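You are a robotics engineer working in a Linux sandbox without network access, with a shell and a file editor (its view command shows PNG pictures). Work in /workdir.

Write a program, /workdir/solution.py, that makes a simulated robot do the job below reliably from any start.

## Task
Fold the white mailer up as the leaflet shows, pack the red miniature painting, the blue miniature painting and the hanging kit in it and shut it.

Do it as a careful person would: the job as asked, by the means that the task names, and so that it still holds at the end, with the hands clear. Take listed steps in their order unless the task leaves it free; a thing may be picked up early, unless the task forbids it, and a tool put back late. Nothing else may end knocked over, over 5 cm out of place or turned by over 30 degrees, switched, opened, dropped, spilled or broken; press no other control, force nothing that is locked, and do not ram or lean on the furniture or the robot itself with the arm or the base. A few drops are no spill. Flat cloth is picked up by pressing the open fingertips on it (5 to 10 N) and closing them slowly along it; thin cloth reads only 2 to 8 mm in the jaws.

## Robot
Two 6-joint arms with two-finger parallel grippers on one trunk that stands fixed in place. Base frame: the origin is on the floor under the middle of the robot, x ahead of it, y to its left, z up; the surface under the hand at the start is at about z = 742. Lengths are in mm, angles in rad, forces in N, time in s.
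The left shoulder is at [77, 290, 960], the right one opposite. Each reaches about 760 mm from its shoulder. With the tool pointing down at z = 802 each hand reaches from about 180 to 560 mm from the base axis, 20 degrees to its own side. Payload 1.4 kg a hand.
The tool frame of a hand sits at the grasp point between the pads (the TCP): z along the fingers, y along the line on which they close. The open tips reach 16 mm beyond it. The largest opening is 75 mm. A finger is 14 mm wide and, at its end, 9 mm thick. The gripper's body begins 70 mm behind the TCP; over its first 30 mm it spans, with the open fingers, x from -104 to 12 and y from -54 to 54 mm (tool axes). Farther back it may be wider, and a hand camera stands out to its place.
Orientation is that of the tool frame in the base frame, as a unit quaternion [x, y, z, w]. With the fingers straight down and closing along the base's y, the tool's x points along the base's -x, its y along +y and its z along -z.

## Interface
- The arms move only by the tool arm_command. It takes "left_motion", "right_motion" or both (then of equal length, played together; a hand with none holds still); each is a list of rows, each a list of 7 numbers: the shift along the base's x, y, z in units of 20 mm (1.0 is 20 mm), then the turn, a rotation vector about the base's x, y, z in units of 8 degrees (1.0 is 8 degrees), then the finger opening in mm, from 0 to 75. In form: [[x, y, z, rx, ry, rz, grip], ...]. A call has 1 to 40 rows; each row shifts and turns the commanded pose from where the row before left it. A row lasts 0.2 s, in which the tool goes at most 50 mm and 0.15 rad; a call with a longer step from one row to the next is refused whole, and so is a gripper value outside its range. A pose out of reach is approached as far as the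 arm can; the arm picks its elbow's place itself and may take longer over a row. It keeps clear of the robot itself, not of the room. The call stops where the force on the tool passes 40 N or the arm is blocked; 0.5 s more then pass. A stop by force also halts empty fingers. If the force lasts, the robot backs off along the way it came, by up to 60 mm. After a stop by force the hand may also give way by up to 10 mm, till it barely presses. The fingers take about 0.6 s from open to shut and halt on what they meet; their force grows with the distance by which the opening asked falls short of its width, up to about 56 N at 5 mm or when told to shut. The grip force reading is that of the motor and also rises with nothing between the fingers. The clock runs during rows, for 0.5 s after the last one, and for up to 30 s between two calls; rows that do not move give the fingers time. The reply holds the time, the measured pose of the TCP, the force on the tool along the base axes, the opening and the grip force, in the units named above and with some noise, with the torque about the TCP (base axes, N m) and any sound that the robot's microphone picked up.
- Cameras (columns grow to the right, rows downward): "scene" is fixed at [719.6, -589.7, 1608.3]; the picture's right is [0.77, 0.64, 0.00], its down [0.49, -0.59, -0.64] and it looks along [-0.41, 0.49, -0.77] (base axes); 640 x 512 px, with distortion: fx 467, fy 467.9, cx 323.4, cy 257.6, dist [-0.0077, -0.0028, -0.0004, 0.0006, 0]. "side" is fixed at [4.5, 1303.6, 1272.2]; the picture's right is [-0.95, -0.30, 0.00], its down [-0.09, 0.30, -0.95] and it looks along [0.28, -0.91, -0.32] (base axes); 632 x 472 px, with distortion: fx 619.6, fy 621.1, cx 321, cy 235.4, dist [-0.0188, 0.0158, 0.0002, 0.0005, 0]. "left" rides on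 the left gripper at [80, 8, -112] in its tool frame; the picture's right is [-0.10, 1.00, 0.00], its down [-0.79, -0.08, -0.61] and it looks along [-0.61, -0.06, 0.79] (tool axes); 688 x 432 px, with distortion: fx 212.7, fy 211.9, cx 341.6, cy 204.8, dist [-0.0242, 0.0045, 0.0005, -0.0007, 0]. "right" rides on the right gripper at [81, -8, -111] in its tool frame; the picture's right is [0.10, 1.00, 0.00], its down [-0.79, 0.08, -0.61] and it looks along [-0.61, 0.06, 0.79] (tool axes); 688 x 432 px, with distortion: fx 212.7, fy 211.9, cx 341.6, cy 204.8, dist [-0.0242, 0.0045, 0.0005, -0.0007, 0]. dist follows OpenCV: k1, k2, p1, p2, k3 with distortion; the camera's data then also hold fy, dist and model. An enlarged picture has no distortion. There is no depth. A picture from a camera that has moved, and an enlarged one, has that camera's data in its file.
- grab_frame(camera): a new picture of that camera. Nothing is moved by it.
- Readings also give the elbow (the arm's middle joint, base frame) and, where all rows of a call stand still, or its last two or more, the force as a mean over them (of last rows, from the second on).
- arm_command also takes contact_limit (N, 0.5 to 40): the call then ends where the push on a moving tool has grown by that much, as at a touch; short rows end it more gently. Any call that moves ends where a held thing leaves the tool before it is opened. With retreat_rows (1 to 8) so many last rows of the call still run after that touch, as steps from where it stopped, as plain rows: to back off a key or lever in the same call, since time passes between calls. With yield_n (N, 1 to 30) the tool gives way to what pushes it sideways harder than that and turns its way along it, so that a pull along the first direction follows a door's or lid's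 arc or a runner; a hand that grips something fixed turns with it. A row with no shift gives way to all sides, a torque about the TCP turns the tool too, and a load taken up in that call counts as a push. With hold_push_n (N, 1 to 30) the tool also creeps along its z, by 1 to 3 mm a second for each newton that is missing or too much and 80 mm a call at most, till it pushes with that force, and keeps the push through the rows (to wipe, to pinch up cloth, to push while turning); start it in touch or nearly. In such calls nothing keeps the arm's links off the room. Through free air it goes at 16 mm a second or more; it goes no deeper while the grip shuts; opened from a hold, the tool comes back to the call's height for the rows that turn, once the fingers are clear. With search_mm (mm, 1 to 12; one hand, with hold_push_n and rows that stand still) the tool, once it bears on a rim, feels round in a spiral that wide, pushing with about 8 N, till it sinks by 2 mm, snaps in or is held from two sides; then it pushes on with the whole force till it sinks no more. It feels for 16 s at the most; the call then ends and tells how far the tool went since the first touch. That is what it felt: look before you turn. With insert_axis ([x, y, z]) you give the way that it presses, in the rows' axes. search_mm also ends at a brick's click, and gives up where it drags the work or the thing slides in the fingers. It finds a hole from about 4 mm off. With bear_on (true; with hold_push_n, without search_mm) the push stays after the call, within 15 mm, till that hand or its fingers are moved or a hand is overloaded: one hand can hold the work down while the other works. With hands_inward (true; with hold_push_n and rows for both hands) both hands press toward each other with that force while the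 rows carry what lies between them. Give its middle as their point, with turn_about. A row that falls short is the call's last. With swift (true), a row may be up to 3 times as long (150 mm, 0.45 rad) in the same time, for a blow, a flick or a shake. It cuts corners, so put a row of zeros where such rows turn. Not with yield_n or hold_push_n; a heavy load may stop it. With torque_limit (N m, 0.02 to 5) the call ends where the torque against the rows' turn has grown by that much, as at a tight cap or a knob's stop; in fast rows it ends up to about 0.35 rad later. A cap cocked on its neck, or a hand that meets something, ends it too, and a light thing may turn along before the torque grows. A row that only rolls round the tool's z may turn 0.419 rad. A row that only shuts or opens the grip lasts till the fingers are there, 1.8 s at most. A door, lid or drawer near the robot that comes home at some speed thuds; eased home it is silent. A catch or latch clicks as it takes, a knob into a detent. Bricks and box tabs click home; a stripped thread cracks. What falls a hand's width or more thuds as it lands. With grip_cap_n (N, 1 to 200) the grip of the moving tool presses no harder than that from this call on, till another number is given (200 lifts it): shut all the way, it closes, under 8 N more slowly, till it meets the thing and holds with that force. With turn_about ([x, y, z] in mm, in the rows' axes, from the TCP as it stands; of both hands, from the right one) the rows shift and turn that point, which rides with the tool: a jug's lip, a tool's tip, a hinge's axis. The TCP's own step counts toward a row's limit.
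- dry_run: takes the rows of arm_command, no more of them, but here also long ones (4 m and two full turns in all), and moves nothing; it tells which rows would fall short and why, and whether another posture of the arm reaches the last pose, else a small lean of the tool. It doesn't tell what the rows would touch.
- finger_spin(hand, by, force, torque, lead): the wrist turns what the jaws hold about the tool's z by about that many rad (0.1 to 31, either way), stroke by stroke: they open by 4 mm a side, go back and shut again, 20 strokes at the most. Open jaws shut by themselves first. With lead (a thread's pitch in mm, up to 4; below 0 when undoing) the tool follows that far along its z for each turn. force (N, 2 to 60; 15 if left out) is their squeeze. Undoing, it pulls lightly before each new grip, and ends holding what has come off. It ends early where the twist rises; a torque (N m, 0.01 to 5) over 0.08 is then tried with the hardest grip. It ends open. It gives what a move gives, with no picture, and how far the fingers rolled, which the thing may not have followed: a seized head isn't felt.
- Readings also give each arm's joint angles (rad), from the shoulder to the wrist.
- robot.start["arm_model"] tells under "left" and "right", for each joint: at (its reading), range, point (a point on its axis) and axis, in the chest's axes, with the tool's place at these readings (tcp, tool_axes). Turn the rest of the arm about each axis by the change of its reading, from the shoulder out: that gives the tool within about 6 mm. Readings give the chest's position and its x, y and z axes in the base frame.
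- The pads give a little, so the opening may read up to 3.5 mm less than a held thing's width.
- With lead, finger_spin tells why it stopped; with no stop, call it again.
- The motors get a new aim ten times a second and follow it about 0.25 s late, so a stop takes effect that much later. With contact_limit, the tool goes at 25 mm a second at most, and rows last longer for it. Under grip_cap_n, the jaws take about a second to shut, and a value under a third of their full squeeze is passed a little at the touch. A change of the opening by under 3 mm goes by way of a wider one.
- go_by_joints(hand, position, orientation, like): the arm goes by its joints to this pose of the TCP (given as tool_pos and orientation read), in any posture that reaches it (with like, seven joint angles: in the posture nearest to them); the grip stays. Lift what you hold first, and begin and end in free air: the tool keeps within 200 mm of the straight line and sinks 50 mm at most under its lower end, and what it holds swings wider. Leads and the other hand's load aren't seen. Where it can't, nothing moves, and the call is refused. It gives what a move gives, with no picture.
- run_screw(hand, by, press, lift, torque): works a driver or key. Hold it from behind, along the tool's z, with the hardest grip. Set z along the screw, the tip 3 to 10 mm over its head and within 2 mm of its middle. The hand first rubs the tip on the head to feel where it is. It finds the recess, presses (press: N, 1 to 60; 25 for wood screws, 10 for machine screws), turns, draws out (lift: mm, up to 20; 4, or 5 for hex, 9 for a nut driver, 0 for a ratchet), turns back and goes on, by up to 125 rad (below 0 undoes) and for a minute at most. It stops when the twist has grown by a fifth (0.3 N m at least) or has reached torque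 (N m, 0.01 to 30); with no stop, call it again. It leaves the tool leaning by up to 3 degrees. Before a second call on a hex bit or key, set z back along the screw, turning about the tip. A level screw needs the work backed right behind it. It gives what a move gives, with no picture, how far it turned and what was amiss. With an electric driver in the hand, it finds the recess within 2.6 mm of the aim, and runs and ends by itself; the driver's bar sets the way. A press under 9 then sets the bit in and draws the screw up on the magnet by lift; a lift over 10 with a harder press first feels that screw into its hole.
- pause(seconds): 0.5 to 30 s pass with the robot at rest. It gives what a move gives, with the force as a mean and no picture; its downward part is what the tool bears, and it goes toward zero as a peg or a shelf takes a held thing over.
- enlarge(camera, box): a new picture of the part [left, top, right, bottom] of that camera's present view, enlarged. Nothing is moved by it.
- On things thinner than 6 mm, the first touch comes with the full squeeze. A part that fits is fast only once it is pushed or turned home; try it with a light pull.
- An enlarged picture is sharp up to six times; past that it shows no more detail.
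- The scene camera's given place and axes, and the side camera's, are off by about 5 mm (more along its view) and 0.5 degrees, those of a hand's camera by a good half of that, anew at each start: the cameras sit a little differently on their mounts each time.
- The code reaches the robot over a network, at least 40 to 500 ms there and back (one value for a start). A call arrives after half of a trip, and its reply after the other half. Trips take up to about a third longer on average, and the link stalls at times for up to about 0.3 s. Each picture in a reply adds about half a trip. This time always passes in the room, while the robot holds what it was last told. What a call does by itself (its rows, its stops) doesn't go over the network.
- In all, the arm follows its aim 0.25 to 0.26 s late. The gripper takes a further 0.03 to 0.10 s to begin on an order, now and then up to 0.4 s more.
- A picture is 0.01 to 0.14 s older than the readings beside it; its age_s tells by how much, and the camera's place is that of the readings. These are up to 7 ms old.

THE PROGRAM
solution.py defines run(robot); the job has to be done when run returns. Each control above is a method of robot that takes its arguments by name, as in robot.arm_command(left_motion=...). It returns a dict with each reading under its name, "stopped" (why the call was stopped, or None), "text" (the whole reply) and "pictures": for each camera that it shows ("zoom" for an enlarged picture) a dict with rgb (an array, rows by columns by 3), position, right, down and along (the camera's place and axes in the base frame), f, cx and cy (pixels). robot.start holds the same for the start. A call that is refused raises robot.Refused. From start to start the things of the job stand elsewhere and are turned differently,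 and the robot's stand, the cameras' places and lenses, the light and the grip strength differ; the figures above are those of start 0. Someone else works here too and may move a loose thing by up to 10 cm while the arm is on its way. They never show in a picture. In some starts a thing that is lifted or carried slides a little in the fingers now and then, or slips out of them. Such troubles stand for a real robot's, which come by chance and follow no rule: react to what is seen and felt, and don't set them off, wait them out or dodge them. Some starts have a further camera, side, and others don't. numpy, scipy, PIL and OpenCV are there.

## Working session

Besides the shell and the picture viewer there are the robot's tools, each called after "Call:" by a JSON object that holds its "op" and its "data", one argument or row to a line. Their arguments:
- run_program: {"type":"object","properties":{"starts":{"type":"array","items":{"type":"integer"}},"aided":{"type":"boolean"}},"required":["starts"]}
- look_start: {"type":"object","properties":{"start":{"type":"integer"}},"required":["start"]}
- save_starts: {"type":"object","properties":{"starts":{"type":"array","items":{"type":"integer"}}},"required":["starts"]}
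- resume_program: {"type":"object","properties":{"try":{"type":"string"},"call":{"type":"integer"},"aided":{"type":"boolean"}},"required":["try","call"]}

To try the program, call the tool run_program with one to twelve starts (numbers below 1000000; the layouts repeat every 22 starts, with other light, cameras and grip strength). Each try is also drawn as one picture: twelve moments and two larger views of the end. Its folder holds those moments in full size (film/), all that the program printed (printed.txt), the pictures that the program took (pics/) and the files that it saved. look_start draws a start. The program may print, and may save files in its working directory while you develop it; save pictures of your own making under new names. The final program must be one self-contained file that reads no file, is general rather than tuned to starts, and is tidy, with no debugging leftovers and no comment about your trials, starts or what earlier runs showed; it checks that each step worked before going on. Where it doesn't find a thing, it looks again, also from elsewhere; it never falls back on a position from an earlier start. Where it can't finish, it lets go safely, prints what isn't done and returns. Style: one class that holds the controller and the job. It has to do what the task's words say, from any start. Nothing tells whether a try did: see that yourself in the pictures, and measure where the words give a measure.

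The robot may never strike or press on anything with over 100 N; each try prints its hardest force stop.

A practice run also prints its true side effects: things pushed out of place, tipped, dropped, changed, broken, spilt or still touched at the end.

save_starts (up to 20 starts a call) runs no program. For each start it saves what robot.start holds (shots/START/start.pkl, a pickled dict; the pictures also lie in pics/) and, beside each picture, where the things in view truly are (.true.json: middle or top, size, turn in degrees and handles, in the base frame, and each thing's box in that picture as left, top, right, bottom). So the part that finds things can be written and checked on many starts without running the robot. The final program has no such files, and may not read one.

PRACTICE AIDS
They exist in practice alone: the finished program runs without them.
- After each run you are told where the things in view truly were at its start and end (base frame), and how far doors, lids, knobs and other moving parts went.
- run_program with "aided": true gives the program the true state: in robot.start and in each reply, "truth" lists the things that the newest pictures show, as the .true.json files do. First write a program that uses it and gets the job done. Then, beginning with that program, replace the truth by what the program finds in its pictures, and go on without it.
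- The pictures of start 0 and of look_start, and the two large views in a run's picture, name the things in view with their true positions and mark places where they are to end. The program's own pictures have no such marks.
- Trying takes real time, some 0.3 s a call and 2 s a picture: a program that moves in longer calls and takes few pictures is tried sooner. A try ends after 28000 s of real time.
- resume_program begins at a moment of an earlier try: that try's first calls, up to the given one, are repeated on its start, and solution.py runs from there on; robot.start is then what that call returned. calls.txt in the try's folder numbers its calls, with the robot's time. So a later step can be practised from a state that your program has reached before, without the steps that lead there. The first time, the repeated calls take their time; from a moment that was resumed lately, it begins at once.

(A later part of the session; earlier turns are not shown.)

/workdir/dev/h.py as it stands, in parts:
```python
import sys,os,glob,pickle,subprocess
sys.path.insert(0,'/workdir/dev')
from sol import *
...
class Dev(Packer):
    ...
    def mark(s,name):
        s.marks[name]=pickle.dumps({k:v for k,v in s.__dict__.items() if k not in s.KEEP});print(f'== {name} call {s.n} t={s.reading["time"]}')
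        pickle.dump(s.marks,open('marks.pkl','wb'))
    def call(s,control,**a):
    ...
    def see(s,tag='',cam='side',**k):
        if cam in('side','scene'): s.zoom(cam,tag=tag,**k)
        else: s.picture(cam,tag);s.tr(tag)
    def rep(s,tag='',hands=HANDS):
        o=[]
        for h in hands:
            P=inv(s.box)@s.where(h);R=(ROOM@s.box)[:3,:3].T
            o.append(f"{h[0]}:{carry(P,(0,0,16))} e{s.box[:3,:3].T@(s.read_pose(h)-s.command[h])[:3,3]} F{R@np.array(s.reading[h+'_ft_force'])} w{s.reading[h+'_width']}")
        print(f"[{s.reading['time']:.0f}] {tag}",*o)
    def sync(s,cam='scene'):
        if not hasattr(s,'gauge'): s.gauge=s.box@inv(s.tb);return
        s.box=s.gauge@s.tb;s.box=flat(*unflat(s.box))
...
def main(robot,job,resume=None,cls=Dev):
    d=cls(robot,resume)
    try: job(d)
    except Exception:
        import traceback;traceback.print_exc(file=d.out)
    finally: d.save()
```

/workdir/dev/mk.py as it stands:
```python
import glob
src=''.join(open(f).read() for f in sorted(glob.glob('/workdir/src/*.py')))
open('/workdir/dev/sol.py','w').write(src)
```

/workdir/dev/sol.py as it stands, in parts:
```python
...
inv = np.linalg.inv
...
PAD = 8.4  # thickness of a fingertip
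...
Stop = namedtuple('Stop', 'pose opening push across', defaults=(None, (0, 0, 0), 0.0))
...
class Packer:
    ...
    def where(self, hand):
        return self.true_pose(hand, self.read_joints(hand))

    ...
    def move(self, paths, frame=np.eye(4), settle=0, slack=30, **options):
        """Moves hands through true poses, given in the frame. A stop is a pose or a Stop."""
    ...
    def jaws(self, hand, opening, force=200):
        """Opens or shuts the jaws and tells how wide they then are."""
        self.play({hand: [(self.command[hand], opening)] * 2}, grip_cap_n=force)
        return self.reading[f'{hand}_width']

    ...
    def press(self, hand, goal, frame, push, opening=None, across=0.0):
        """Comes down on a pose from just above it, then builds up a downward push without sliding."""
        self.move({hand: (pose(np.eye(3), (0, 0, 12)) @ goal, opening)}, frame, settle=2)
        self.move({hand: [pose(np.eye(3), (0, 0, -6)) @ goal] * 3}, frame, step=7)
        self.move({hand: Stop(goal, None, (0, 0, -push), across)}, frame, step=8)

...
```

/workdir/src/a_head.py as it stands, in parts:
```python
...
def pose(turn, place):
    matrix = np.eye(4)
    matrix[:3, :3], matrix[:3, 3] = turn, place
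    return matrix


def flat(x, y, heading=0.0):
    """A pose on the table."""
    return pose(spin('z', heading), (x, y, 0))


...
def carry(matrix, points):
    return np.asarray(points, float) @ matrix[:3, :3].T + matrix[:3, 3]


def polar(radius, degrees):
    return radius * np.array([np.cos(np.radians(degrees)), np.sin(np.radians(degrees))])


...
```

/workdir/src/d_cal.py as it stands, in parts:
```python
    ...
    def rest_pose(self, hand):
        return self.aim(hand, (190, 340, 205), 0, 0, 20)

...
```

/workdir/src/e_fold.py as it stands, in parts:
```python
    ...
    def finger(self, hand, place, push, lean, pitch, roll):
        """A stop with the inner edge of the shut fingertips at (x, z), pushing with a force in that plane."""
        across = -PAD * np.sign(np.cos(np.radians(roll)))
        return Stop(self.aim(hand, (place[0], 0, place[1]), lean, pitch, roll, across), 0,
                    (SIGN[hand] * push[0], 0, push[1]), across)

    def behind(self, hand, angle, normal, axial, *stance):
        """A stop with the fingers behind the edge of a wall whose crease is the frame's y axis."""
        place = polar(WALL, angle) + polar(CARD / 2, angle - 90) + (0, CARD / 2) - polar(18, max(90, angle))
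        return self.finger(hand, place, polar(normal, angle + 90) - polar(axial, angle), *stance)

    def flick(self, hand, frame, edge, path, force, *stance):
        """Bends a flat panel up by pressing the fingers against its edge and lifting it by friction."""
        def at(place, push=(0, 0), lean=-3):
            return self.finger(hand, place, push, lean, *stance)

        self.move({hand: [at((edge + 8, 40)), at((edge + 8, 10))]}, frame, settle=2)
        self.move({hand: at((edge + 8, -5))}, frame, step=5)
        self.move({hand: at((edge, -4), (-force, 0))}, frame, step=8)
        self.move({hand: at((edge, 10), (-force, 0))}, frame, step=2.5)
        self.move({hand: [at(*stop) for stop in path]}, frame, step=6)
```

```bash
cd /workdir; sed -i 's/return self.aim(hand, (190, 340, 205), 0, 0, 20)/return self.aim(hand, (290, 330, 205), 0, 0, 20)/' src/d_cal.py; cd dev; python3 mk.py; cd ..; cat > solution.py <<'E'
import sys; sys.path.insert(0,'/workdir/dev')
from h import *
def run(robot): main(robot,job,(36,'back'))
def job(d):
    h='right';A=d.aim
    d.move({'left':(d.rest_pose('left'),75)})
    def G(rr,l,p,r):
        x,z=polar(rr,90-l);return flat(0,-56.5,-90)@A(h,(x,0,z),l,p,r)
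    def grip(l,p,r):
        d.move({h:[(G(100,l,p,r),50)]},d.box);d.move({h:G(42,l,p,r)},d.box,settle=1);print(d.jaws(h,0))
    def drag(Q,l,p,r):
        d.move({h:[flat(*q)@G(42,l,p,r) for q in Q]},step=20,turn=.08);d.box=flat(*Q[-1]);d.rep('dragged',[h]);d.see('dragged',size=500)
    def free(l,p,r):
        d.jaws(h,40);d.move({h:G(110,l,p,r)},d.box);d.see('free',size=500);d.sync()
    grip(20,0,180);drag([(110,380,20),(140,380,45)],20,0,180);free(20,0,180)
    d.move({h:[G(110,20,10,r) for r in(135,90,45)]},d.box,turn=.14)
    p=30
    grip(20,p,0);drag([(190,400,68),(240,410,90)],20,p,0)
    fr=d.box@flat(0,56.5,-90)
    d.move({'left':(A('left',(0,0,0),45)@pose(np.eye(3),(0,0,0)),0)},fr@pose(np.eye(3),(-60,0,70)))
    d.press('left',A('left',(25,0,4),48,0,0,PAD),fr,15,0);d.rep('held');d.mark('held')
    def F(phi,l,n=0,ax=0):
        x,z=polar(113,phi)+polar(42,90-l);f=polar(n,phi+90)-polar(ax,phi);return Stop(A(h,(x,0,z),l,p,0),None,(f[0],0,f[1]))
    k=dict(X=(0,60,60),size=500)
    for phi,l,n,ax in((30,0,1.5,1),(60,-10,2.5,2),(90,-15,4,3),(112,-20,5,7)):
        d.move({h:F(phi,l,n,ax)},fr,step=15,turn=.08);d.rep(str(phi),[h]);d.see(str(phi),**k)
    d.move({'left':[A('left',(25,0,8),48,0,0,PAD),A('left',(150,0,30),48),A('left',(300,0,100),30)]},fr,step=25);d.see('off',**k);d.mark('off')
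    for phi,l,n,ax in((130,-33,6,5),(150,-45,6,3),(168,-52,6.5,1)):
        d.move({h:F(phi,l,n,ax)},fr,step=15,turn=.08);d.rep(str(phi),[h]);d.see(str(phi),**k)
    d.mark('over')
    for phi,l,n in((140,-40,3),(110,-25,1),(85,-10,0),(55,0,0),(25,0,0),(0,-12,0)):
        d.move({h:F(phi,l,n)},fr,step=20,turn=.1)
        if phi in(85,25,0): d.rep(str(phi),[h]);d.see(str(phi),**k)
    d.mark('flipped')
    drag([(190,400,68),(140,380,40)],25,p,0);free(25,p,0);d.mark('turned')
E
```

```text
(no output)
```

Call:
{"op": "resume_program", "data": {
  "try": "036_start18",
  "call": 56,
  "aided": true
}}

```text
start 18: the program ran to its end; ended at 100 s after 11 calls; force stops 0; side effects: none; picture: runs/037_start18/film.png
truly, at the start (base frame, mm): white mailer middle [413.0, 9.0, 744.0], turned -85.0 degrees; red miniature painting middle [258.0, 377.0, 750.0], turned 145.0 degrees; white mailer inside top [417.0, 9.0, 745.0], turned -85.0 degrees; blue miniature painting middle [290.0, 258.0, 750.0], turned 162.0 degrees; hanging kit middle [423.0, -422.0, 750.0], turned -80.0 degrees; white mailer right front ear middle [333.0, -114.0, 744.0], turned to 0.4 degrees (shut 90.0, open 0.0); white mailer left inner wall middle [394.0, 217.0, 744.0], turned to 0.0 degrees (shut 90.0, open 0.0); white mailer left wall top middle [398.0, 178.0, 744.0], turned to -0.0 degrees (shut 90.0, open 0.0); white mailer front wall middle [321.0, 1.0, 744.0], turned to 0.2 degrees (shut 90.0, open 0.0); white mailer left outer wall middle [402.0, 139.0, 744.0], turned to 0.0 degrees (shut 90.0, open 0.0); white mailer right outer wall middle [425.0, -120.0, 744.0], turned to -0.0 degrees (shut 90.0, open 0.0); white mailer left front ear middle [312.0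, 115.0, 744.0], turned to 0.3 degrees (shut 90.0, open 0.0); white mailer right wall top middle [429.0, -160.0, 744.0], turned to 0.0 degrees (shut 90.0, open 0.0); white mailer right inner wall middle [433.0, -199.0, 744.0], turned to 0.1 degrees (shut 90.0, open 0.0); white mailer left back ear middle [494.0, 132.0, 744.0], turned to 0.5 degrees (shut 90.0, open 0.0); white mailer right back ear middle [515.0, -97.0, 744.0], turned to 0.3 degrees (shut 90.0, open 0.0)
truly, at the end (base frame, mm): white mailer middle [413.0, 10.0, 743.0], turned -85.0 degrees; red miniature painting middle [258.0, 377.0, 750.0], turned 145.0 degrees; white mailer inside top [417.0, 10.0, 745.0], turned -85.0 degrees; blue miniature painting middle [290.0, 258.0, 750.0], turned 162.0 degrees; hanging kit middle [423.0, -422.0, 750.0], turned -80.0 degrees; white mailer front wall middle [321.0, 1.0, 744.0], turned to 0.2 degrees (shut 90.0, open 0.0); white mailer right front ear middle [333.0, -113.0, 744.0], turned to 0.3 degrees (shut 90.0, open 0.0); white mailer left front ear middle [311.0, 116.0, 744.0], turned to 0.3 degrees (shut 90.0, open 0.0); white mailer right outer wall middle [425.0, -119.0, 744.0], turned to 0.0 degrees (shut 90.0, open 0.0); white mailer left outer wall middle [401.0, 139.0, 744.0], turned to 0.0 degrees (shut 90.0, open 0.0); white mailer back wall middle [506.0, 19.0, 743.0], turned to -0.0 degrees (shut 90.0, open 0.0); white mailer right wall top middle [429.0, -159.0, 744.0], turned to 0.0 degrees (shut 90.0, open 0.0); white mailer left wall top middle [398.0, 179.0, 744.0], turned to -0.0 degrees (shut 90.0, open 0.0); white mailer left inner wall middle [394.0, 218.0, 744.0], turned to 0.0 degrees (shut 90.0, open 0.0); white mailer right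 back ear middle [515.0, -96.0, 744.0], turned to 0.3 degrees (shut 90.0, open 0.0); white mailer left back ear middle [494.0, 133.0, 744.0], turned to 0.5 degrees (shut 90.0, open 0.0)
truly, parts that move: white mailer right front ear turns from 90 (shut) to 0 (open) degrees: 0.4 at the start, 0.3 to 0.4 on the way, 0.3 at the end; white mailer left inner wall turns from 90 (shut) to 0 (open) degrees: 0 at the start, 0 to 0 on the way, 0 at the end; white mailer left wall top turns from 90 (shut) to 0 (open) degrees: -0 at the start, -0 to -0 on the way, -0 at the end; white mailer front wall turns from 90 (shut) to 0 (open) degrees: 0.2 at the start, 0 to 6.4 on the way, 0.2 at the end; white mailer left outer wall turns from 90 (shut) to 0 (open) degrees: 0 at the start, 0 to 0 on the way, 0 at the end; white mailer right outer wall turns from 90 (shut) to 0 (open) degrees: -0 at the start, -0 to -0 on the way, 0 at the end; white mailer left front ear turns from 90 (shut) to 0 (open) degrees: 0.3 at the start, 0.3 to 0.3 on the way, 0.3 at the end; white mailer right wall top turns from 90 (shut) to 0 (open) degrees: 0 at the start, 0 to 0 on the way, 0 at the end
```

```bash
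cd /workdir; ./v all 4 380 | cut -c1-130
```

```text
/workdir/runs/037_start18
resumed back 56 [np.float64(1.0), np.float64(0.2)]
0.0
[91] dragged r:[  1.2 -72.4  40. ] e[ 1.1 -1.4 -1. ] F[ 0.7  2.5 -0.6] w0.0
    #0 dragged lw=-1? L=3? | dM [-96.8 134.5 -37.7] 
    #1 free lw=-1? L=3? | dM [-96.8 134.5 -37.7] 
Traceback (most recent call last):
  File "/workdir/dev/h.py", line 69, in main
    try: job(d)
         ~~~^^^
  File "solution.py", line 18, in job
    grip(20,p,0);drag([(190,400,68),(240,410,90)],20,p,0)
    ~~~~^^^^^^^^
  File "solution.py", line 10, in grip
    d.move({h:[(G(100,l,p,r),50)]},d.box);d.move({h:G(42,l,p,r)},d.box,settle=1);print(d.jaws(h,0))
    ~~~~~~^^^^^^^^^^^^^^^^^^^^^^^^^^^^^^^
  File "/workdir/dev/sol.py", line 315, in move
    raise RuntimeError(f'a place is out of reach of the {hand} hand')
RuntimeError: a place is out of reach of the right hand
```

View /tmp/v.png

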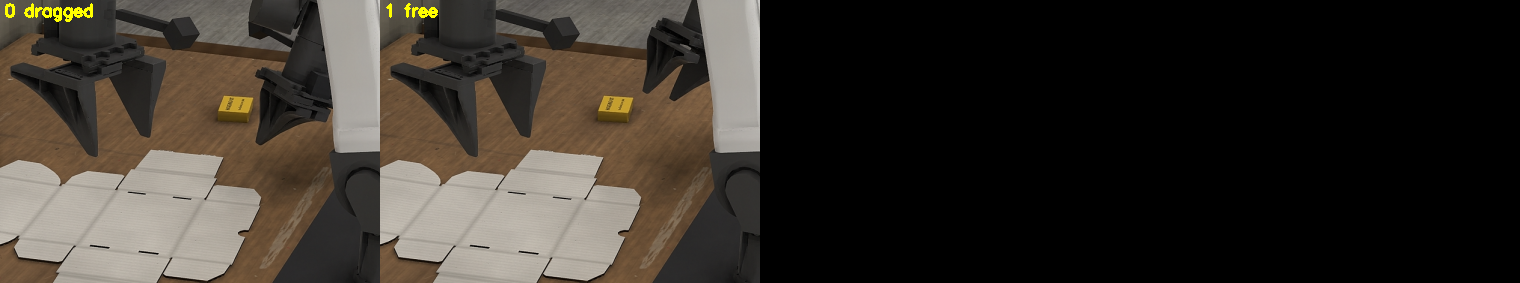

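```bash
cd /workdir; cat > solution.py <<'E'
import sys; sys.path.insert(0,'/workdir/dev')
from h import *
def run(robot): main(robot,job,(33,'above'))
def job(d):
    h='right';A=d.aim;d.sync()
    def trial(lean,p,f,dn,w=0,st=2.5):
        fr=d.box@flat(30,-56.5,-90);ac=PAD if w==0 else -w/2
        at=lambda x,z,fx=0,fz=0:Stop(A(h,(x,0,z),lean,p,180,ac),w,(fx,0,fz),ac)
        pos=lambda:carry(inv(fr)@d.where(h),(0,-ac,16))[[0,2]]
        d.move({h:[at(82,22),at(79,6)]},fr,settle=1);d.move({h:at(79,-4)},fr,step=5);a=pos()
        d.move({h:[at(73,-1,-f-dn,-dn),at(73,-1,-f,-dn)]},fr,step=12);b=pos()
        d.move({h:at(73,8,-f)},fr,step=st);c=pos()
        d.move({h:at(72,15,-f)},fr,step=4);e=pos();d.call('grab_frame',camera='side')
        print((lean,p,f,dn,w,st),a,b,c,e,d.tang['front'],'OK' if d.tang['front']>5 else 'slip')
        d.move({h:at(82,22)},fr);d.sync()
    for rep in range(2):
        for a in ((-3,0,5,0),(-3,0,5,4),(-8,0,5,4),(0,0,5,4),(-3,0,2.5,4),(-3,0,8,4),(-3,15,5,4),(-3,-15,5,4),(3,0,5,4,75),(3,0,2.5,4,75),(-3,0,5,4,0,8)): trial(*a)
    d.move({h:A(h,(45,-150,30),0,0,90)},d.box)
    r=d.call('enlarge',camera='right',box=[300,150,420,226]);d.pics.append(dict(rgb=r['pictures']['zoom']['rgb'],tag='tip'))
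    d.see('tip',size=50,X=(45,-150,35))
E
```

```text
(no output)
```

Call:
{"op": "resume_program", "data": {
  "try": "033_start18",
  "call": 39,
  "aided": true
}}

```text
start 18: the program ran to its end; ended at 284 s after 180 calls; force stops 0; side effects: art mailer is still touched; picture: runs/038_start18/film.png
truly, at the start (base frame, mm): white mailer middle [413.0, 9.0, 744.0], turned -85.0 degrees; red miniature painting middle [258.0, 377.0, 750.0], turned 145.0 degrees; white mailer inside top [417.0, 9.0, 745.0], turned -85.0 degrees; blue miniature painting middle [290.0, 258.0, 750.0], turned 162.0 degrees; hanging kit middle [423.0, -422.0, 750.0], turned -80.0 degrees; white mailer right front ear middle [333.0, -114.0, 744.0], turned to 0.4 degrees (shut 90.0, open 0.0); white mailer left inner wall middle [394.0, 217.0, 744.0], turned to 0.0 degrees (shut 90.0, open 0.0); white mailer left wall top middle [398.0, 178.0, 744.0], turned to -0.0 degrees (shut 90.0, open 0.0); white mailer front wall middle [321.0, 1.0, 744.0], turned to 0.2 degrees (shut 90.0, open 0.0); white mailer left outer wall middle [402.0, 139.0, 744.0], turned to 0.0 degrees (shut 90.0, open 0.0); white mailer right outer wall middle [425.0, -120.0, 744.0], turned to -0.0 degrees (shut 90.0, open 0.0); white mailer left front ear middle [312.0, 115.0, 744.0], turned to 0.3 degrees (shut 90.0, open 0.0); white mailer right wall top middle [429.0, -160.0, 744.0], turned to 0.0 degrees (shut 90.0, open 0.0); white mailer right inner wall middle [433.0, -199.0, 744.0], turned to 0.1 degrees (shut 90.0, open 0.0); white mailer left back ear middle [494.0, 132.0, 744.0], turned to 0.5 degrees (shut 90.0, open 0.0); white mailer right back ear middle [515.0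, -97.0, 744.0], turned to 0.3 degrees (shut 90.0, open 0.0)
truly, at the end (base frame, mm): white mailer middle [424.0, 14.0, 743.0], turned -80.0 degrees; red miniature painting middle [258.0, 377.0, 750.0], turned 145.0 degrees; white mailer inside top [428.0, 14.0, 745.0], turned -80.0 degrees; blue miniature painting middle [290.0, 258.0, 750.0], turned 162.0 degrees; hanging kit middle [423.0, -422.0, 750.0], turned -80.0 degrees; white mailer left outer wall middle [402.0, 142.0, 744.0], turned to 0.1 degrees (shut 90.0, open 0.0); white mailer front wall middle [332.0, -2.0, 744.0], turned to 0.1 degrees (shut 90.0, open 0.0); white mailer right front ear middle [353.0, -115.0, 744.0], turned to 0.3 degrees (shut 90.0, open 0.0); white mailer left back ear middle [495.0, 143.0, 744.0], turned to 0.4 degrees (shut 90.0, open 0.0); white mailer back wall middle [516.0, 29.0, 744.0], turned to 0.4 degrees (shut 90.0, open 0.0); white mailer left wall top middle [395.0, 181.0, 744.0], turned to -0.1 degrees (shut 90.0, open 0.0); white mailer left front ear middle [314.0, 112.0, 744.0], turned to 0.9 degrees (shut 90.0, open 0.0); white mailer left inner wall middle [389.0, 220.0, 744.0], turned to -0.0 degrees (shut 90.0, open 0.0); white mailer right outer wall middle [445.0, -115.0, 744.0], turned to 0.1 degrees (shut 90.0, open 0.0); white mailer left lid wing middle [587.0, 152.0, 746.0], turned to 1.9 degrees (shut 90.0, open 0.0); white mailer lid middle [606.0, 44.0, 745.0], turned to 0.4 degrees (shut 90.0, open 0.0)
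truly, parts that move: white mailer right front ear turns from 90 (shut) to 0 (open) degrees: 0.4 at the start, 0.3 to 0.4 on the way, 0.3 at the end; white mailer left inner wall turns from 90 (shut) to 0 (open) degrees: 0 at the start, 0 to 0 on the way, -0 at the end; white mailer left wall top turns from 90 (shut) to 0 (open) degrees: -0 at the start, -0.1 to -0 on the way, -0.1 at the end; white mailer front wall turns from 90 (shut) to 0 (open) degrees: 0.2 at the start, 0 to 11.6 on the way, 0.1 at the end; white mailer left outer wall turns from 90 (shut) to 0 (open) degrees: 0 at the start, 0 to 0.2 on the way, 0.1 at the end; white mailer right outer wall turns from 90 (shut) to 0 (open) degrees: -0 at the start, -0 to 0.2 on the way, 0.1 at the end; white mailer left front ear turns from 90 (shut) to 0 (open) degrees: 0.3 at the start, 0.3 to 1 on the way, 0.9 at the end; white mailer right wall top turns from 90 (shut) to 0 (open) degrees: 0 at the start, -0.1 to 0 on the way, -0.1 at the end
```

```bash
cd /workdir; ./v all 2 500 | cut -c1-130
```

```text
/workdir/runs/038_start18
resumed above 39 [np.float64(0.4), np.float64(0.3)]
(-3, 0, 5, 0, 0, 2.5) [78.2 -1.2] [69.9  0.2] [69.5  6.3] [68.7 11.7] 9.4 OK
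(-3, 0, 5, 4, 0, 2.5) [78.4 -0.8] [69.9 -0.8] [69.4  5.1] [67.9 11. ] 9.0 OK
(-8, 0, 5, 4, 0, 2.5) [78.3 -1.3] [68.5 -1. ] [68.6  5. ] [68.  10.7] 8.9 OK
(0, 0, 5, 4, 0, 2.5) [77.9 -0.9] [70.  -0.6] [69.1  5.9] [68.6 12.3] 9.8 OK
(-3, 0, 2.5, 4, 0, 2.5) [77.1 -0.9] [70.2 -1.3] [69.6  6.3] [63.  17.6] 0.2 slip
(-3, 0, 8, 4, 0, 2.5) [77.9 -1.2] [67.8 -0.8] [67.2  5.7] [65.4 11.8] 10.0 OK
   !! 91 None ['right hand out of reach, approached as far as the arm can: row 4 (row 4: the arm would meet the other arm; short b
(-3, 15, 5, 4, 0, 2.5) [77.1  5.3] [58.8  3.5] [50.4  9.2] [49.4 19.1] 0.0 slip
(-3, -15, 5, 4, 0, 2.5) [81.9  0.1] [69.4  0.6] [68.3  8.5] [67.8 14.9] 10.1 OK
(3, 0, 5, 4, 75, 2.5) [81.5 -0.6] [69.6 -0.3] [52.  15.3] [47.7 16. ] 1.1 slip
(3, 0, 2.5, 4, 75, 2.5) [83.3 -0.6] [70.1 -0. ] [64.3 12. ] [62.2 14.6] 1.1 slip
(-3, 0, 5, 4, 0, 8) [82.5 -1.3] [70.2 -1.1] [69.3  8.2] [68.6 13.3] 11.6 OK
(-3, 0, 5, 0, 0, 2.5) [81.8 -1.3] [69.9 -0.8] [69.5  6.8] [68.8 13.2] 9.6 OK
(-3, 0, 5, 4, 0, 2.5) [82.2 -1.3] [67.7 -0.8] [66.8  7.6] [66.5 12.8] 8.6 OK
(-8, 0, 5, 4, 0, 2.5) [81.8 -1.3] [69.1 -1.1] [69.   6.9] [68.2 11.7] 9.8 OK
(0, 0, 5, 4, 0, 2.5) [83.1 -1.1] [69.  -0.7] [68.3  7.5] [67.8 12.7] 9.4 OK
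(-3, 0, 2.5, 4, 0, 2.5) [84.1 -0.6] [70.9 -1.1] [66.7 10.7] [62.8 14.6] 0.7 slip
(-3, 0, 8, 4, 0, 2.5) [83.6 -1.3] [65.9 -0.9] [64.   9.1] [63.6 13.6] 11.4 OK
   !! 179 None ['right hand out of reach, approached as far as the arm can: row 4 (row 4: the arm would meet the other arm; short 
(-3, 15, 5, 4, 0, 2.5) [79.7  0.3] [69.7  0.1] [70.4  4.1] [69.9  9.4] 6.8 OK
(-3, -15, 5, 4, 0, 2.5) [82.3 -0.2] [69.9  0.3] [69.7  7. ] [68.7 13.6] 8.8 OK
(3, 0, 5, 4, 75, 2.5) [82.9 -0.9] [70.  -0.2] [57.2 11.4] [50.3 14. ] 1.0 slip
(3, 0, 2.5, 4, 75, 2.5) [83.5 -0.5] [71.2 -0.7] [68.   8.1] [65.7 15.8] 1.3 slip
(-3, 0, 5, 4, 0, 8) [83.8 -1.1] [68.8 -1.4] [68.3  8.2] [67.5 11.4] 10.0 OK
    #1 tip lw=2 | dM [0. 0. 0.] 
```

View /tmp/v.png

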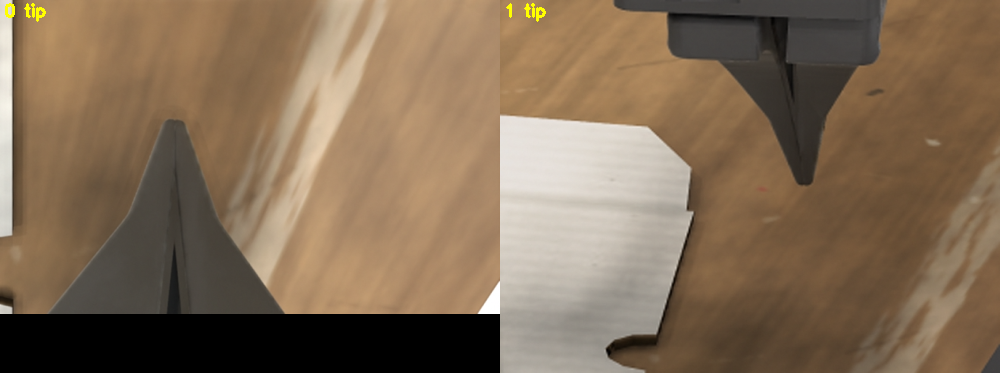

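```bash
cd /workdir; python3 - <<'E'
s=open('src/e_fold.py').read()
i=s.index('        self.move({hand: [at((edge + 8, 40))')
s=s[:i]+'''        self.move({hand: [at((edge + 8, 40)), at((edge + 8, 8))]}, frame, settle=1)
        self.move({hand: at((edge + 8, -4))}, frame, step=5)
        self.move({hand: [at((edge, -1), (-force - 2, -4)), at((edge, -1), (-force, -4))]}, frame, step=12)
        self.move({hand: [at((edge, 10), (-force, 0))] + [at(*stop) for stop in path]}, frame, step=6)
'''
open('src/e_fold.py','w').write(s)
s=open('solution.py').read()
E
cd dev; python3 mk.py; cd ..; cat > solution.py <<'E'
import sys; sys.path.insert(0,'/workdir/dev')
from h import *
def run(robot): main(robot,job,(33,'above'))
def job(d):
    h='right';A=d.aim;r=180;p=-8;d.sync()
    fr=d.box@flat(45,-56.5,-90)
    d.flick(h,fr,73,[(polar(73,a),polar(n,a+90)-polar(6,a),l) for a,n,l in((25,1.7,0),(52,2.7,5))],6.5,p,r)
    d.move({h:[d.finger(h,(66,38),(0,0),10,p,r),d.finger(h,(85,25),(0,0),15,p,r),d.finger(h,(80,8),(0,0),20,p,r)]},fr,step=15)
    d.move({h:[d.behind(h,a,n,x,l,p,r) for a,n,x,l in((22,0,3,20),(45,2.4,3,20),(70,3.4,1,20),(95,5,1,15),(115,7,2,10))]},fr,step=12)
    d.move({h:[d.behind(h,85,2,0,15,p,r),d.behind(h,50,0,0,15,p,r),d.finger(h,(60,95),(0,0),10,p,r)]},fr,step=20)
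    d.move({'left':[A('left',(55,5,10),35),A('left',(70,5,110),35),(inv(d.box)@d.rest_pose('left'),75)]},d.box);d.see('back');d.mark('back')
    def G(rr,l,p,r):
        x,z=polar(rr,90-l);return flat(0,-56.5,-90)@A(h,(x,0,z),l,p,r)
    def grip(l,p,r):
        d.move({h:[(G(100,l,p,r),50)]},d.box);d.move({h:G(42,l,p,r)},d.box,settle=1);print(d.jaws(h,0))
    def drag(Q,l,p,r):
        d.move({h:[flat(*q)@G(42,l,p,r) for q in Q]},step=20,turn=.08);d.box=flat(*Q[-1]);d.rep('dragged',[h]);d.see('dragged',size=500)
    def free(l,p,r):
        d.jaws(h,40);d.move({h:G(110,l,p,r)},d.box);d.see('free',size=500);d.sync()
    grip(20,0,180);drag([(110,380,20),(140,380,45)],20,0,180);free(20,0,180)
    d.move({h:[G(110,20,10,r) for r in(135,90,45)]},d.box,turn=.14)
    p=30
    grip(20,p,0);drag([(190,400,68),(240,410,90)],20,p,0)
    fr=d.box@flat(0,56.5,-90)
    d.move({'left':(A('left',(60,0,70),45),0)},fr)
    d.press('left',A('left',(25,0,4),48,0,0,PAD),fr,15,0);d.rep('held');d.mark('held')
    def F(phi,l,n=0,ax=0):
        x,z=polar(113,phi)+polar(42,90-l);f=polar(n,phi+90)-polar(ax,phi);return Stop(A(h,(x,0,z),l,p,0),None,(f[0],0,f[1]))
    k=dict(X=(0,60,60),size=500)
    for phi,l,n,ax in((30,0,1.5,1),(60,-10,2.5,2),(90,-15,4,3),(112,-20,5,7)):
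        d.move({h:F(phi,l,n,ax)},fr,step=15,turn=.08);d.rep(str(phi),[h]);d.see(str(phi),**k)
    d.move({'left':[A('left',(25,0,8),48,0,0,PAD),A('left',(150,0,30),48),A('left',(300,0,100),30)]},fr,step=25);d.see('off',**k);d.mark('off')
    for phi,l,n,ax in((130,-33,6,5),(150,-45,6,3),(168,-52,6.5,1)):
        d.move({h:F(phi,l,n,ax)},fr,step=15,turn=.08);d.rep(str(phi),[h]);d.see(str(phi),**k)
    d.mark('over')
    for phi,l,n in((140,-40,3),(110,-25,1),(85,-10,0),(55,0,0),(25,0,0),(0,-12,0)):
        d.move({h:F(phi,l,n)},fr,step=20,turn=.1)
        if phi in(85,25,0): d.rep(str(phi),[h]);d.see(str(phi),**k)
    d.mark('flipped')
    drag([(190,400,68),(140,380,40)],25,p,0);free(25,p,0);d.mark('turned')
E
```

```text
(no output)
```

Call:
{"op": "resume_program", "data": {
  "try": "033_start18",
  "call": 39,
  "aided": true
}}

```text
start 18: the program ran to its end; ended at 128 s after 47 calls; force stops 0; side effects: art mailer front is still touched; art mailer back is still touched; picture: runs/039_start18/film.png
truly, at the start (base frame, mm): white mailer middle [413.0, 9.0, 744.0], turned -85.0 degrees; red miniature painting middle [258.0, 377.0, 750.0], turned 145.0 degrees; white mailer inside top [417.0, 9.0, 745.0], turned -85.0 degrees; blue miniature painting middle [290.0, 258.0, 750.0], turned 162.0 degrees; hanging kit middle [423.0, -422.0, 750.0], turned -80.0 degrees; white mailer right front ear middle [333.0, -114.0, 744.0], turned to 0.4 degrees (shut 90.0, open 0.0); white mailer left inner wall middle [394.0, 217.0, 744.0], turned to 0.0 degrees (shut 90.0, open 0.0); white mailer left wall top middle [398.0, 178.0, 744.0], turned to -0.0 degrees (shut 90.0, open 0.0); white mailer front wall middle [321.0, 1.0, 744.0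], turned to 0.2 degrees (shut 90.0, open 0.0); white mailer left outer wall middle [402.0, 139.0, 744.0], turned to 0.0 degrees (shut 90.0, open 0.0); white mailer right outer wall middle [425.0, -120.0, 744.0], turned to -0.0 degrees (shut 90.0, open 0.0); white mailer left front ear middle [312.0, 115.0, 744.0], turned to 0.3 degrees (shut 90.0, open 0.0); white mailer right wall top middle [429.0, -160.0, 744.0], turned to 0.0 degrees (shut 90.0, open 0.0); white mailer right inner wall middle [433.0, -199.0, 744.0], turned to 0.1 degrees (shut 90.0, open 0.0); white mailer left back ear middle [494.0, 132.0, 744.0], turned to 0.5 degrees (shut 90.0, open 0.0); white mailer right back ear middle [515.0, -97.0, 744.0], turned to 0.3 degrees (shut 90.0, open 0.0)
truly, at the end (base frame, mm): white mailer middle [425.0, -172.0, 797.0], turned -6.0 degrees; red miniature painting middle [196.0, 345.0, 750.0], turned 121.0 degrees; white mailer inside top [425.0, -172.0, 793.0], turned -6.0 degrees; blue miniature painting middle [250.0, 239.0, 750.0], turned 139.0 degrees; hanging kit middle [425.0, -426.0, 750.0], turned -85.0 degrees; white mailer front wall middle [428.0, -143.0, 885.0], turned to -0.1 degrees (shut 90.0, open 0.0); white mailer back wall middle [427.0, -154.0, 744.0], turned to 108.4 degrees (shut 90.0, open 0.0); white mailer left back ear middle [313.0, -143.0, 744.0], turned to 0.0 degrees (shut 90.0, open 0.0); white mailer lid middle [437.0, -63.0, 745.0], turned to 1.3 degrees (shut 90.0, open 0.0); white mailer left front ear middle [314.0, -131.0, 884.0], turned to 0.4 degrees (shut 90.0, open 0.0); white mailer left outer wall middle [296.0, -159.0, 797.0], turned to -0.1 degrees (shut 90.0, open 0.0); white mailer right front ear middle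 [543.0, -155.0, 884.0], turned to 0.3 degrees (shut 90.0, open 0.0); white mailer left lid wing middle [328.0, -52.0, 745.0], turned to 1.4 degrees (shut 90.0, open 0.0); white mailer right back ear middle [542.0, -167.0, 744.0], turned to 0.3 degrees (shut 90.0, open 0.0); white mailer right outer wall middle [555.0, -186.0, 797.0], turned to -0.4 degrees (shut 90.0, open 0.0); white mailer left wall top middle [256.0, -155.0, 797.0], turned to 1.2 degrees (shut 90.0, open 0.0)
truly, parts that move: white mailer right front ear turns from 90 (shut) to 0 (open) degrees: 0.4 at the start, 0.3 to 0.4 on the way, 0.3 at the end; white mailer left inner wall turns from 90 (shut) to 0 (open) degrees: 0 at the start, 0 to 0 on the way, 0 at the end; white mailer left wall top turns from 90 (shut) to 0 (open) degrees: -0 at the start, -0 to 1.2 on the way, 1.2 at the end; white mailer front wall turns from 90 (shut) to 0 (open) degrees: 0.2 at the start, -0.1 to 124.4 on the way, -0.1 at the end; white mailer left outer wall turns from 90 (shut) to 0 (open) degrees: 0 at the start, -0.1 to 2.6 on the way, -0.1 at the end; white mailer right outer wall turns from 90 (shut) to 0 (open) degrees: -0 at the start, -0.4 to 0.1 on the way, -0.4 at the end; white mailer left front ear turns from 90 (shut) to 0 (open) degrees: 0.3 at the start, 0.3 to 0.4 on the way, 0.4 at the end; white mailer right wall top turns from 90 (shut) to 0 (open) degrees: 0 at the start, 0 to 0 on the way, -0 at the end
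```

```bash
cd /workdir; ./v all 5 300 | cut -c1-130
```

```text
/workdir/runs/039_start18
resumed above 39 [np.float64(0.4), np.float64(0.3)]
    #0 back F=62 lw=-1? L=3? | dM [-0.9  1.1  1. ] 
== back call 50 t=79.1
2.4
[88] dragged r:[  8.1 -69.6  41.9] e[7.6 1.2 0.7] F[-0.4 -0.4  1.4] w2.4
    #1 dragged F=66 lw=-1? B=2 L=3? | dM [15.3  0.9 -4.7] tilt3
    #2 free F=62 lw=-1? L=3? | dM [14.6  0.1 -3.7] 
2.8
[104] dragged r:[  2.6 -68.   43.3] e[3.7 3.  4. ] F[-3.8  3.3  1.3] w2.8
    #3 dragged lt=1 F=68 lo=2 lbe=2 lw=-1? L=3? | dM [11.9  2.9 -4.7] tilt3
[117] held l:[-2.5 78.6  2.7] e[ 34.8 -58.1  95.9] F[ 0.2 -0.6 12.8] w0.0 r:[  1.9 -70.9  42.8] e[3.  0.3 3.6] F[1.3 0.2 1.1] w2.7
== held call 72 t=116.8
[119] 30 r:[  3.  -41.8  97.7] e[-0.2 -8.2 -6.7] F[ 2.9 -1.9 -4.4] w2.7
    #4 30 lt=1? F=60 lo=2 lbe=2 lw=1 B=28 L=1 | dM [10.7  6.9 -5.7] tilt28
[120] 60 r:[  8.2   9.6 141.6] e[  6.4 -14.   -1. ] F[ 0.4 -4.  -3.5] w2.7
    #5 60 lt=1? F=38 lo=2 lbe=1 lw=1 B=59 L=1 | dM [12.8 30.  -5.7] tilt60
[122] 90 r:[ 16.1  71.  154.1] e[ 18.5 -18.9   7.6] F[-0.4 -8.1 -1.8] w2.8
    #6 90 lt=1 F=15 lo=3 lw=1 B=88 L=1 | dM [15.6 60.1 -3.7] tilt88
[124] 112 r:[ 18.6 114.8 147.1] e[ 32.7 -11.6  26. ] F[ 6.2 -2.9  7.9] w2.8
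    #7 112 lt=1 lw=1 B=108 L=1 | dM [16.8 81.2 -3.7] tilt108
   !! 81 None ['left hand out of reach, approached as far as the arm can: row 3 (row 3: the arm would meet the other arm; short by
    #8 off lt=1 lw=1 B=108 L=1 | dM [15.8 82.2 -3.7] tilt108
== off call 82 t=125.6
   !! 83 None ['right hand out of reach, approached as far as the arm can: row 1 (row 1: the arm would meet the other arm; short b
[127] 130 r:[ 18.3 116.2 147.1] e[ 30.7 -21.   32. ] F[ 3.4 -1.7  5.6] w2.8
    #9 130 lt=1 lw=1 B=108 L=1 | dM [15.8 82.2 -3.7] tilt108
   !! 85 None ['right hand out of reach, approached as far as the arm can: row 1 (row 1: the arm would meet the other arm; short b
[128] 150 r:[ 18.3 116.3 147.1] e[ 29.1 -31.3  41.1] F[ 3.7 -1.1  5.9] w2.8
    #10 150 lt=1 lw=1 B=108 L=1 | dM [15.8 82.2 -3.7] tilt109
Traceback (most recent call last):
  File "/workdir/dev/h.py", line 69, in main
    try: job(d)
         ~~~^^^
  File "solution.py", line 34, in job
    d.move({h:F(phi,l,n,ax)},fr,step=15,turn=.08);d.rep(str(phi),[h]);d.see(str(phi),**k)
    ~~~~~~^^^^^^^^^^^^^^^^^^^^^^^^^^^^^^^^^^^^^^^
  File "/workdir/dev/sol.py", line 315, in move
    raise RuntimeError(f'a place is out of reach of the {hand} hand')
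RuntimeError: a place is out of reach of the right hand
```

View /tmp/v.png

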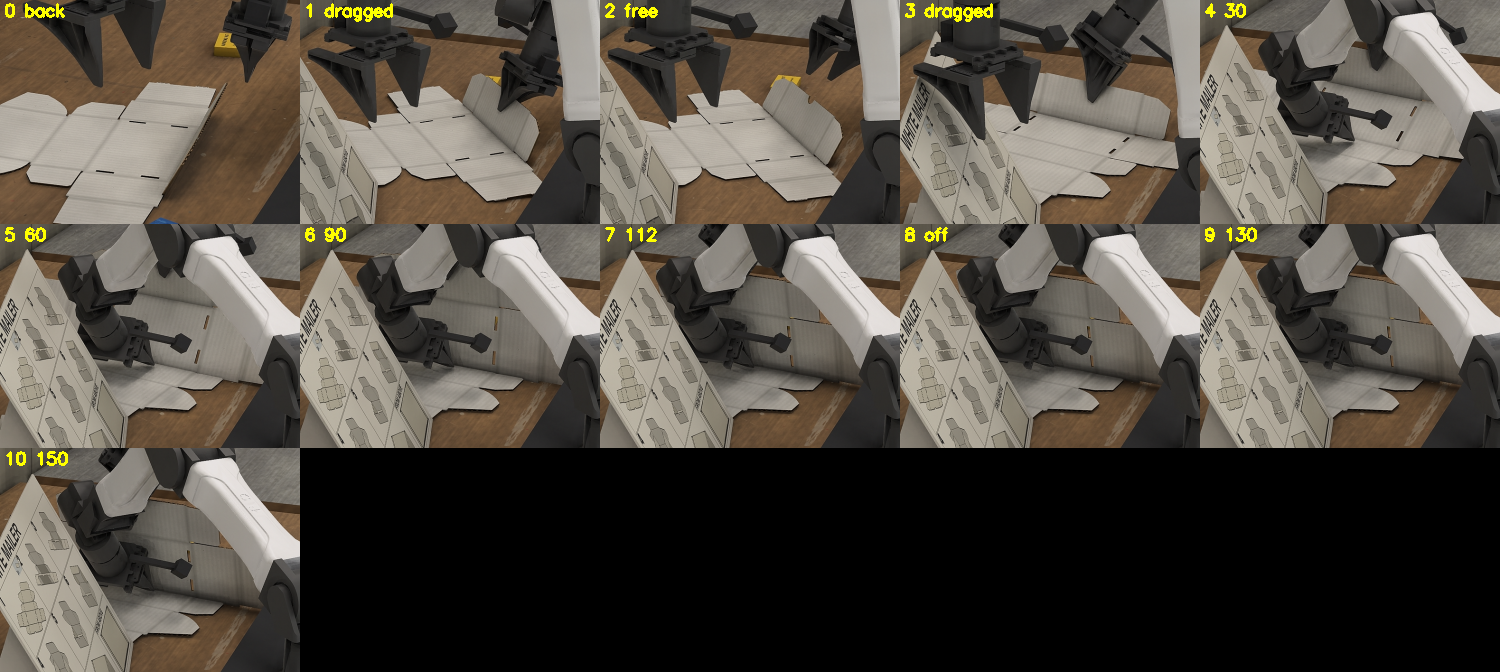

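```bash
cd /workdir; cat > solution.py <<'E'
import sys; sys.path.insert(0,'/workdir/dev')
from h import *
def run(robot): main(robot,job,(39,'held'))
def job(d):
    h='right';A=d.aim;p=30
    def G(rr,l,p,r):
        x,z=polar(rr,90-l);return flat(0,-56.5,-90)@A(h,(x,0,z),l,p,r)
    def grip(l,p,r):
        d.move({h:[(G(100,l,p,r),50)]},d.box);d.move({h:G(42,l,p,r)},d.box,settle=1);print(d.jaws(h,0))
    def drag(Q,l,p,r):
        d.move({h:[flat(*q)@G(42,l,p,r) for q in Q]},step=20,turn=.08);d.box=flat(*Q[-1]);d.rep('dragged',[h]);d.see('dragged',size=500)
    def free(l,p,r):
        d.jaws(h,40);d.move({h:G(110,l,p,r)},d.box);d.see('free',size=500);d.sync()
    fr=d.box@flat(0,56.5,-90)
    def F(phi,l,n=0,ax=0):
        x,z=polar(113,phi)+polar(42,90-l);f=polar(n,phi+90)-polar(ax,phi);return Stop(A(h,(x,0,z),l,p,0),None,(f[0],0,f[1]))
    k=dict(X=(0,60,60),size=500)
    d.move({h:[F(*a) for a in((30,0,1.5,1),(60,-5,2.5,2),(97,-8,4.5,8))]},fr,step=15,turn=.08);d.rep('97',[h]);d.see('97',**k)
    d.move({'left':[A('left',(25,0,8),48,0,0,PAD),A('left',(130,0,25),48),(inv(fr)@d.rest_pose('left'))]},fr,step=30);d.see('off',**k);d.mark('off')
    for phi,l,n,ax in((120,-22,5.5,6),(145,-33,6,3),(168,-40,6.5,1)):
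        d.move({h:F(phi,l,n,ax)},fr,step=15,turn=.08);d.rep(str(phi),[h]);d.see(str(phi),**k)
    d.mark('over')
    for phi,l,n in((140,-30,3),(110,-20,1),(85,-10,0),(55,0,0),(25,0,0),(0,-12,0)):
        d.move({h:F(phi,l,n)},fr,step=20,turn=.1)
        if phi in(85,25,0): d.rep(str(phi),[h]);d.see(str(phi),**k)
    d.mark('flipped')
    drag([(190,400,68),(140,380,40)],25,p,0);free(25,p,0);d.mark('turned')
E
```

```text
(no output)
```

Call:
{"op": "resume_program", "data": {
  "try": "039_start18",
  "call": 72,
  "aided": true
}}

```text
start 18: the program ran to its end; ended at 147 s after 24 calls; force stops 0; side effects: none; picture: runs/040_start18/film.png
truly, at the start (base frame, mm): white mailer middle [413.0, 9.0, 744.0], turned -85.0 degrees; red miniature painting middle [258.0, 377.0, 750.0], turned 145.0 degrees; white mailer inside top [417.0, 9.0, 745.0], turned -85.0 degrees; blue miniature painting middle [290.0, 258.0, 750.0], turned 162.0 degrees; hanging kit middle [423.0, -422.0, 750.0], turned -80.0 degrees; white mailer right front ear middle [333.0, -114.0, 744.0], turned to 0.4 degrees (shut 90.0, open 0.0); white mailer left inner wall middle [394.0, 217.0, 744.0], turned to 0.0 degrees (shut 90.0, open 0.0); white mailer left wall top middle [398.0, 178.0, 744.0], turned to -0.0 degrees (shut 90.0, open 0.0); white mailer front wall middle [321.0, 1.0, 744.0], turned to 0.2 degrees (shut 90.0, open 0.0); white mailer left outer wall middle [402.0, 139.0, 744.0], turned to 0.0 degrees (shut 90.0, open 0.0); white mailer right outer wall middle [425.0, -120.0, 744.0], turned to -0.0 degrees (shut 90.0, open 0.0); white mailer left front ear middle [312.0, 115.0, 744.0], turned to 0.3 degrees (shut 90.0, open 0.0); white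 mailer right wall top middle [429.0, -160.0, 744.0], turned to 0.0 degrees (shut 90.0, open 0.0); white mailer right inner wall middle [433.0, -199.0, 744.0], turned to 0.1 degrees (shut 90.0, open 0.0); white mailer left back ear middle [494.0, 132.0, 744.0], turned to 0.5 degrees (shut 90.0, open 0.0); white mailer right back ear middle [515.0, -97.0, 744.0], turned to 0.3 degrees (shut 90.0, open 0.0)
truly, at the end (base frame, mm): white mailer middle [385.0, -147.0, 772.0], turned -51.0 degrees; red miniature painting middle [196.0, 342.0, 750.0], turned 122.0 degrees; white mailer inside top [388.0, -145.0, 772.0], turned -51.0 degrees; blue miniature painting middle [249.0, 239.0, 750.0], turned 138.0 degrees; hanging kit middle [424.0, -424.0, 750.0], turned -83.0 degrees; white mailer front wall middle [346.0, -179.0, 837.0], turned to 58.4 degrees (shut 90.0, open 0.0); white mailer left front ear middle [274.0, -89.0, 836.0], turned to 0.8 degrees (shut 90.0, open 0.0); white mailer right front ear middle [418.0, -269.0, 836.0], turned to -1.3 degrees (shut 90.0, open 0.0); white mailer left outer wall middle [303.0, -46.0, 772.0], turned to 0.0 degrees (shut 90.0, open 0.0); white mailer right outer wall middle [467.0, -249.0, 772.0], turned to 0.2 degrees (shut 90.0, open 0.0); leaflet middle [374.0, 429.0, 875.0], turned -76.0 degrees; white mailer left wall top middle [278.0, -15.0, 772.0], turned to 0.5 degrees (shut 90.0, open 0.0); white mailer right wall top middle [492.0, -280.0, 773.0], turned to -0.0 degrees (shut 90.0, open 0.0); white mailer back wall middle [451.0, -94.0, 744.0], turned to 30.1 degrees (shut 90.0, open 0.0); white mailer left inner wall middle [254.0, 15.0, 773.0], turned to 0.7 degrees (shut 90.0, open 0.0); white mailer left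 back ear middle [378.0, -5.0, 744.0], turned to 0.4 degrees (shut 90.0, open 0.0)
truly, parts that move: white mailer right front ear turns from 90 (shut) to 0 (open) degrees: 0.4 at the start, -1.4 to 0.4 on the way, -1.3 at the end; white mailer left inner wall turns from 90 (shut) to 0 (open) degrees: 0 at the start, 0 to 1.3 on the way, 0.7 at the end; white mailer left wall top turns from 90 (shut) to 0 (open) degrees: -0 at the start, -0.2 to 2.4 on the way, 0.5 at the end; white mailer front wall turns from 90 (shut) to 0 (open) degrees: 0.2 at the start, 0 to 125.5 on the way, 58.4 at the end; white mailer left outer wall turns from 90 (shut) to 0 (open) degrees: 0 at the start, -1.5 to 2.6 on the way, 0 at the end; white mailer right outer wall turns from 90 (shut) to 0 (open) degrees: -0 at the start, -0.7 to 2.5 on the way, 0.2 at the end; white mailer left front ear turns from 90 (shut) to 0 (open) degrees: 0.3 at the start, 0.3 to 1.4 on the way, 0.8 at the end; white mailer right wall top turns from 90 (shut) to 0 (open) degrees: 0 at the start, 0 to 0 on the way, -0 at the end
```

```bash
cd /workdir; ./v all 5 300 | cut -c1-130
```

```text
/workdir/runs/040_start18
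resumed held 72 [np.float64(0.9), np.float64(11.7)]
[120] 97 r:[ 13.3  66.3 151.7] e[ 32.9 -23.7  20. ] F[ 2.6 -7.3  2.1] w2.5
    #0 97 lt=1 F=22 lo=2 lfe=1 lw=1 B=78 L=1 | dM [15.4 66.1 -4.7] tilt78
    #1 off F=46 lo=-2 lfe=1 lw=1? B=44 L=1? | dM [ -3.8 122.4   0.3] tilt49
== off call 76 t=125.2
[127] 120 r:[ -2.  134.  120.6] e[11.2 -7.2  7.9] F[-3.9 -7.5 -1.1] w2.5
    #2 120 F=68 ro=2 lo=-1 lfe=1 rbe=2 lw=1? B=41 L=1? | dM [ -5.3 158.4  -1.7] tilt42
[129] 145 r:[ -0.9 171.7  85. ] e[  7.5 -11.6   8.9] F[-4.4 -8.6  1.6] w2.5
    #3 145 rfe=-1 F=98 ro=2 lo=-1 lfe=1 rbe=1 lw=1? B=28 L=1? | dM [ -1.8 197.6  -2.7] tilt24
[130] 168 r:[ -0.8 193.7  39.9] e[ 7.4 -9.2 10.6] F[-4.  -9.1  3.2] w2.5
    #4 168 rfe=-1 F=126 ro=2 lo=-1 lfe=1 rbe=1 lw=1? B=19 L=1? | dM [  0.3 221.7  -3.7] tilt3
== over call 82 t=130.2
[135] 85 r:[  1.1  53.  155. ] e[ 1.5 -0.1 -0.6] F[ 4.8  3.9 -0.8] w2.5
    #5 85 rfe=-1 F=54 lfe=1 rbe=1 lw=1? B=38 L=1? | dM [-2.4 85.4 -0.7] tilt45
[138] 25 r:[  2.6 -45.2  94.3] e[4.5 1.1 6.4] F[4.2 0.7 1. ] w2.5
    #6 25 rfe=-1 lt=2 F=63 ro=2 lo=2 lfe=1 rbe=1 lw=1? B=31 L=1? | dM [0.7 7.5 0.3] tilt26
[140] 0 r:[  1.3 -47.5  44.9] e[3.5 0.4 5.4] F[-1.3 -0.9  4.1] w2.5
    #7 0 rfe=-1 F=100 ro=2 rbe=1 lw=1? B=31 L=1? | dM [-0.1  1.5 -0.7] tilt2
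== flipped call 91 t=139.6
[144] dragged r:[  2.8 -73.   40.1] e[3.2 3.2 1.2] F[ 1.4 -4.4  1.7] w2.5
    #8 dragged rfe=-1 F=64 ro=2 rbe=1 lw=1? B=30 L=1? | dM [0.2 2.4 1.3] tilt2
    #9 free rfe=-1 F=58 rbe=1? lw=1? B=30 L=1? | dM [-1.2  7.3  1.3] tilt30
== turned call 96 t=146.7
```

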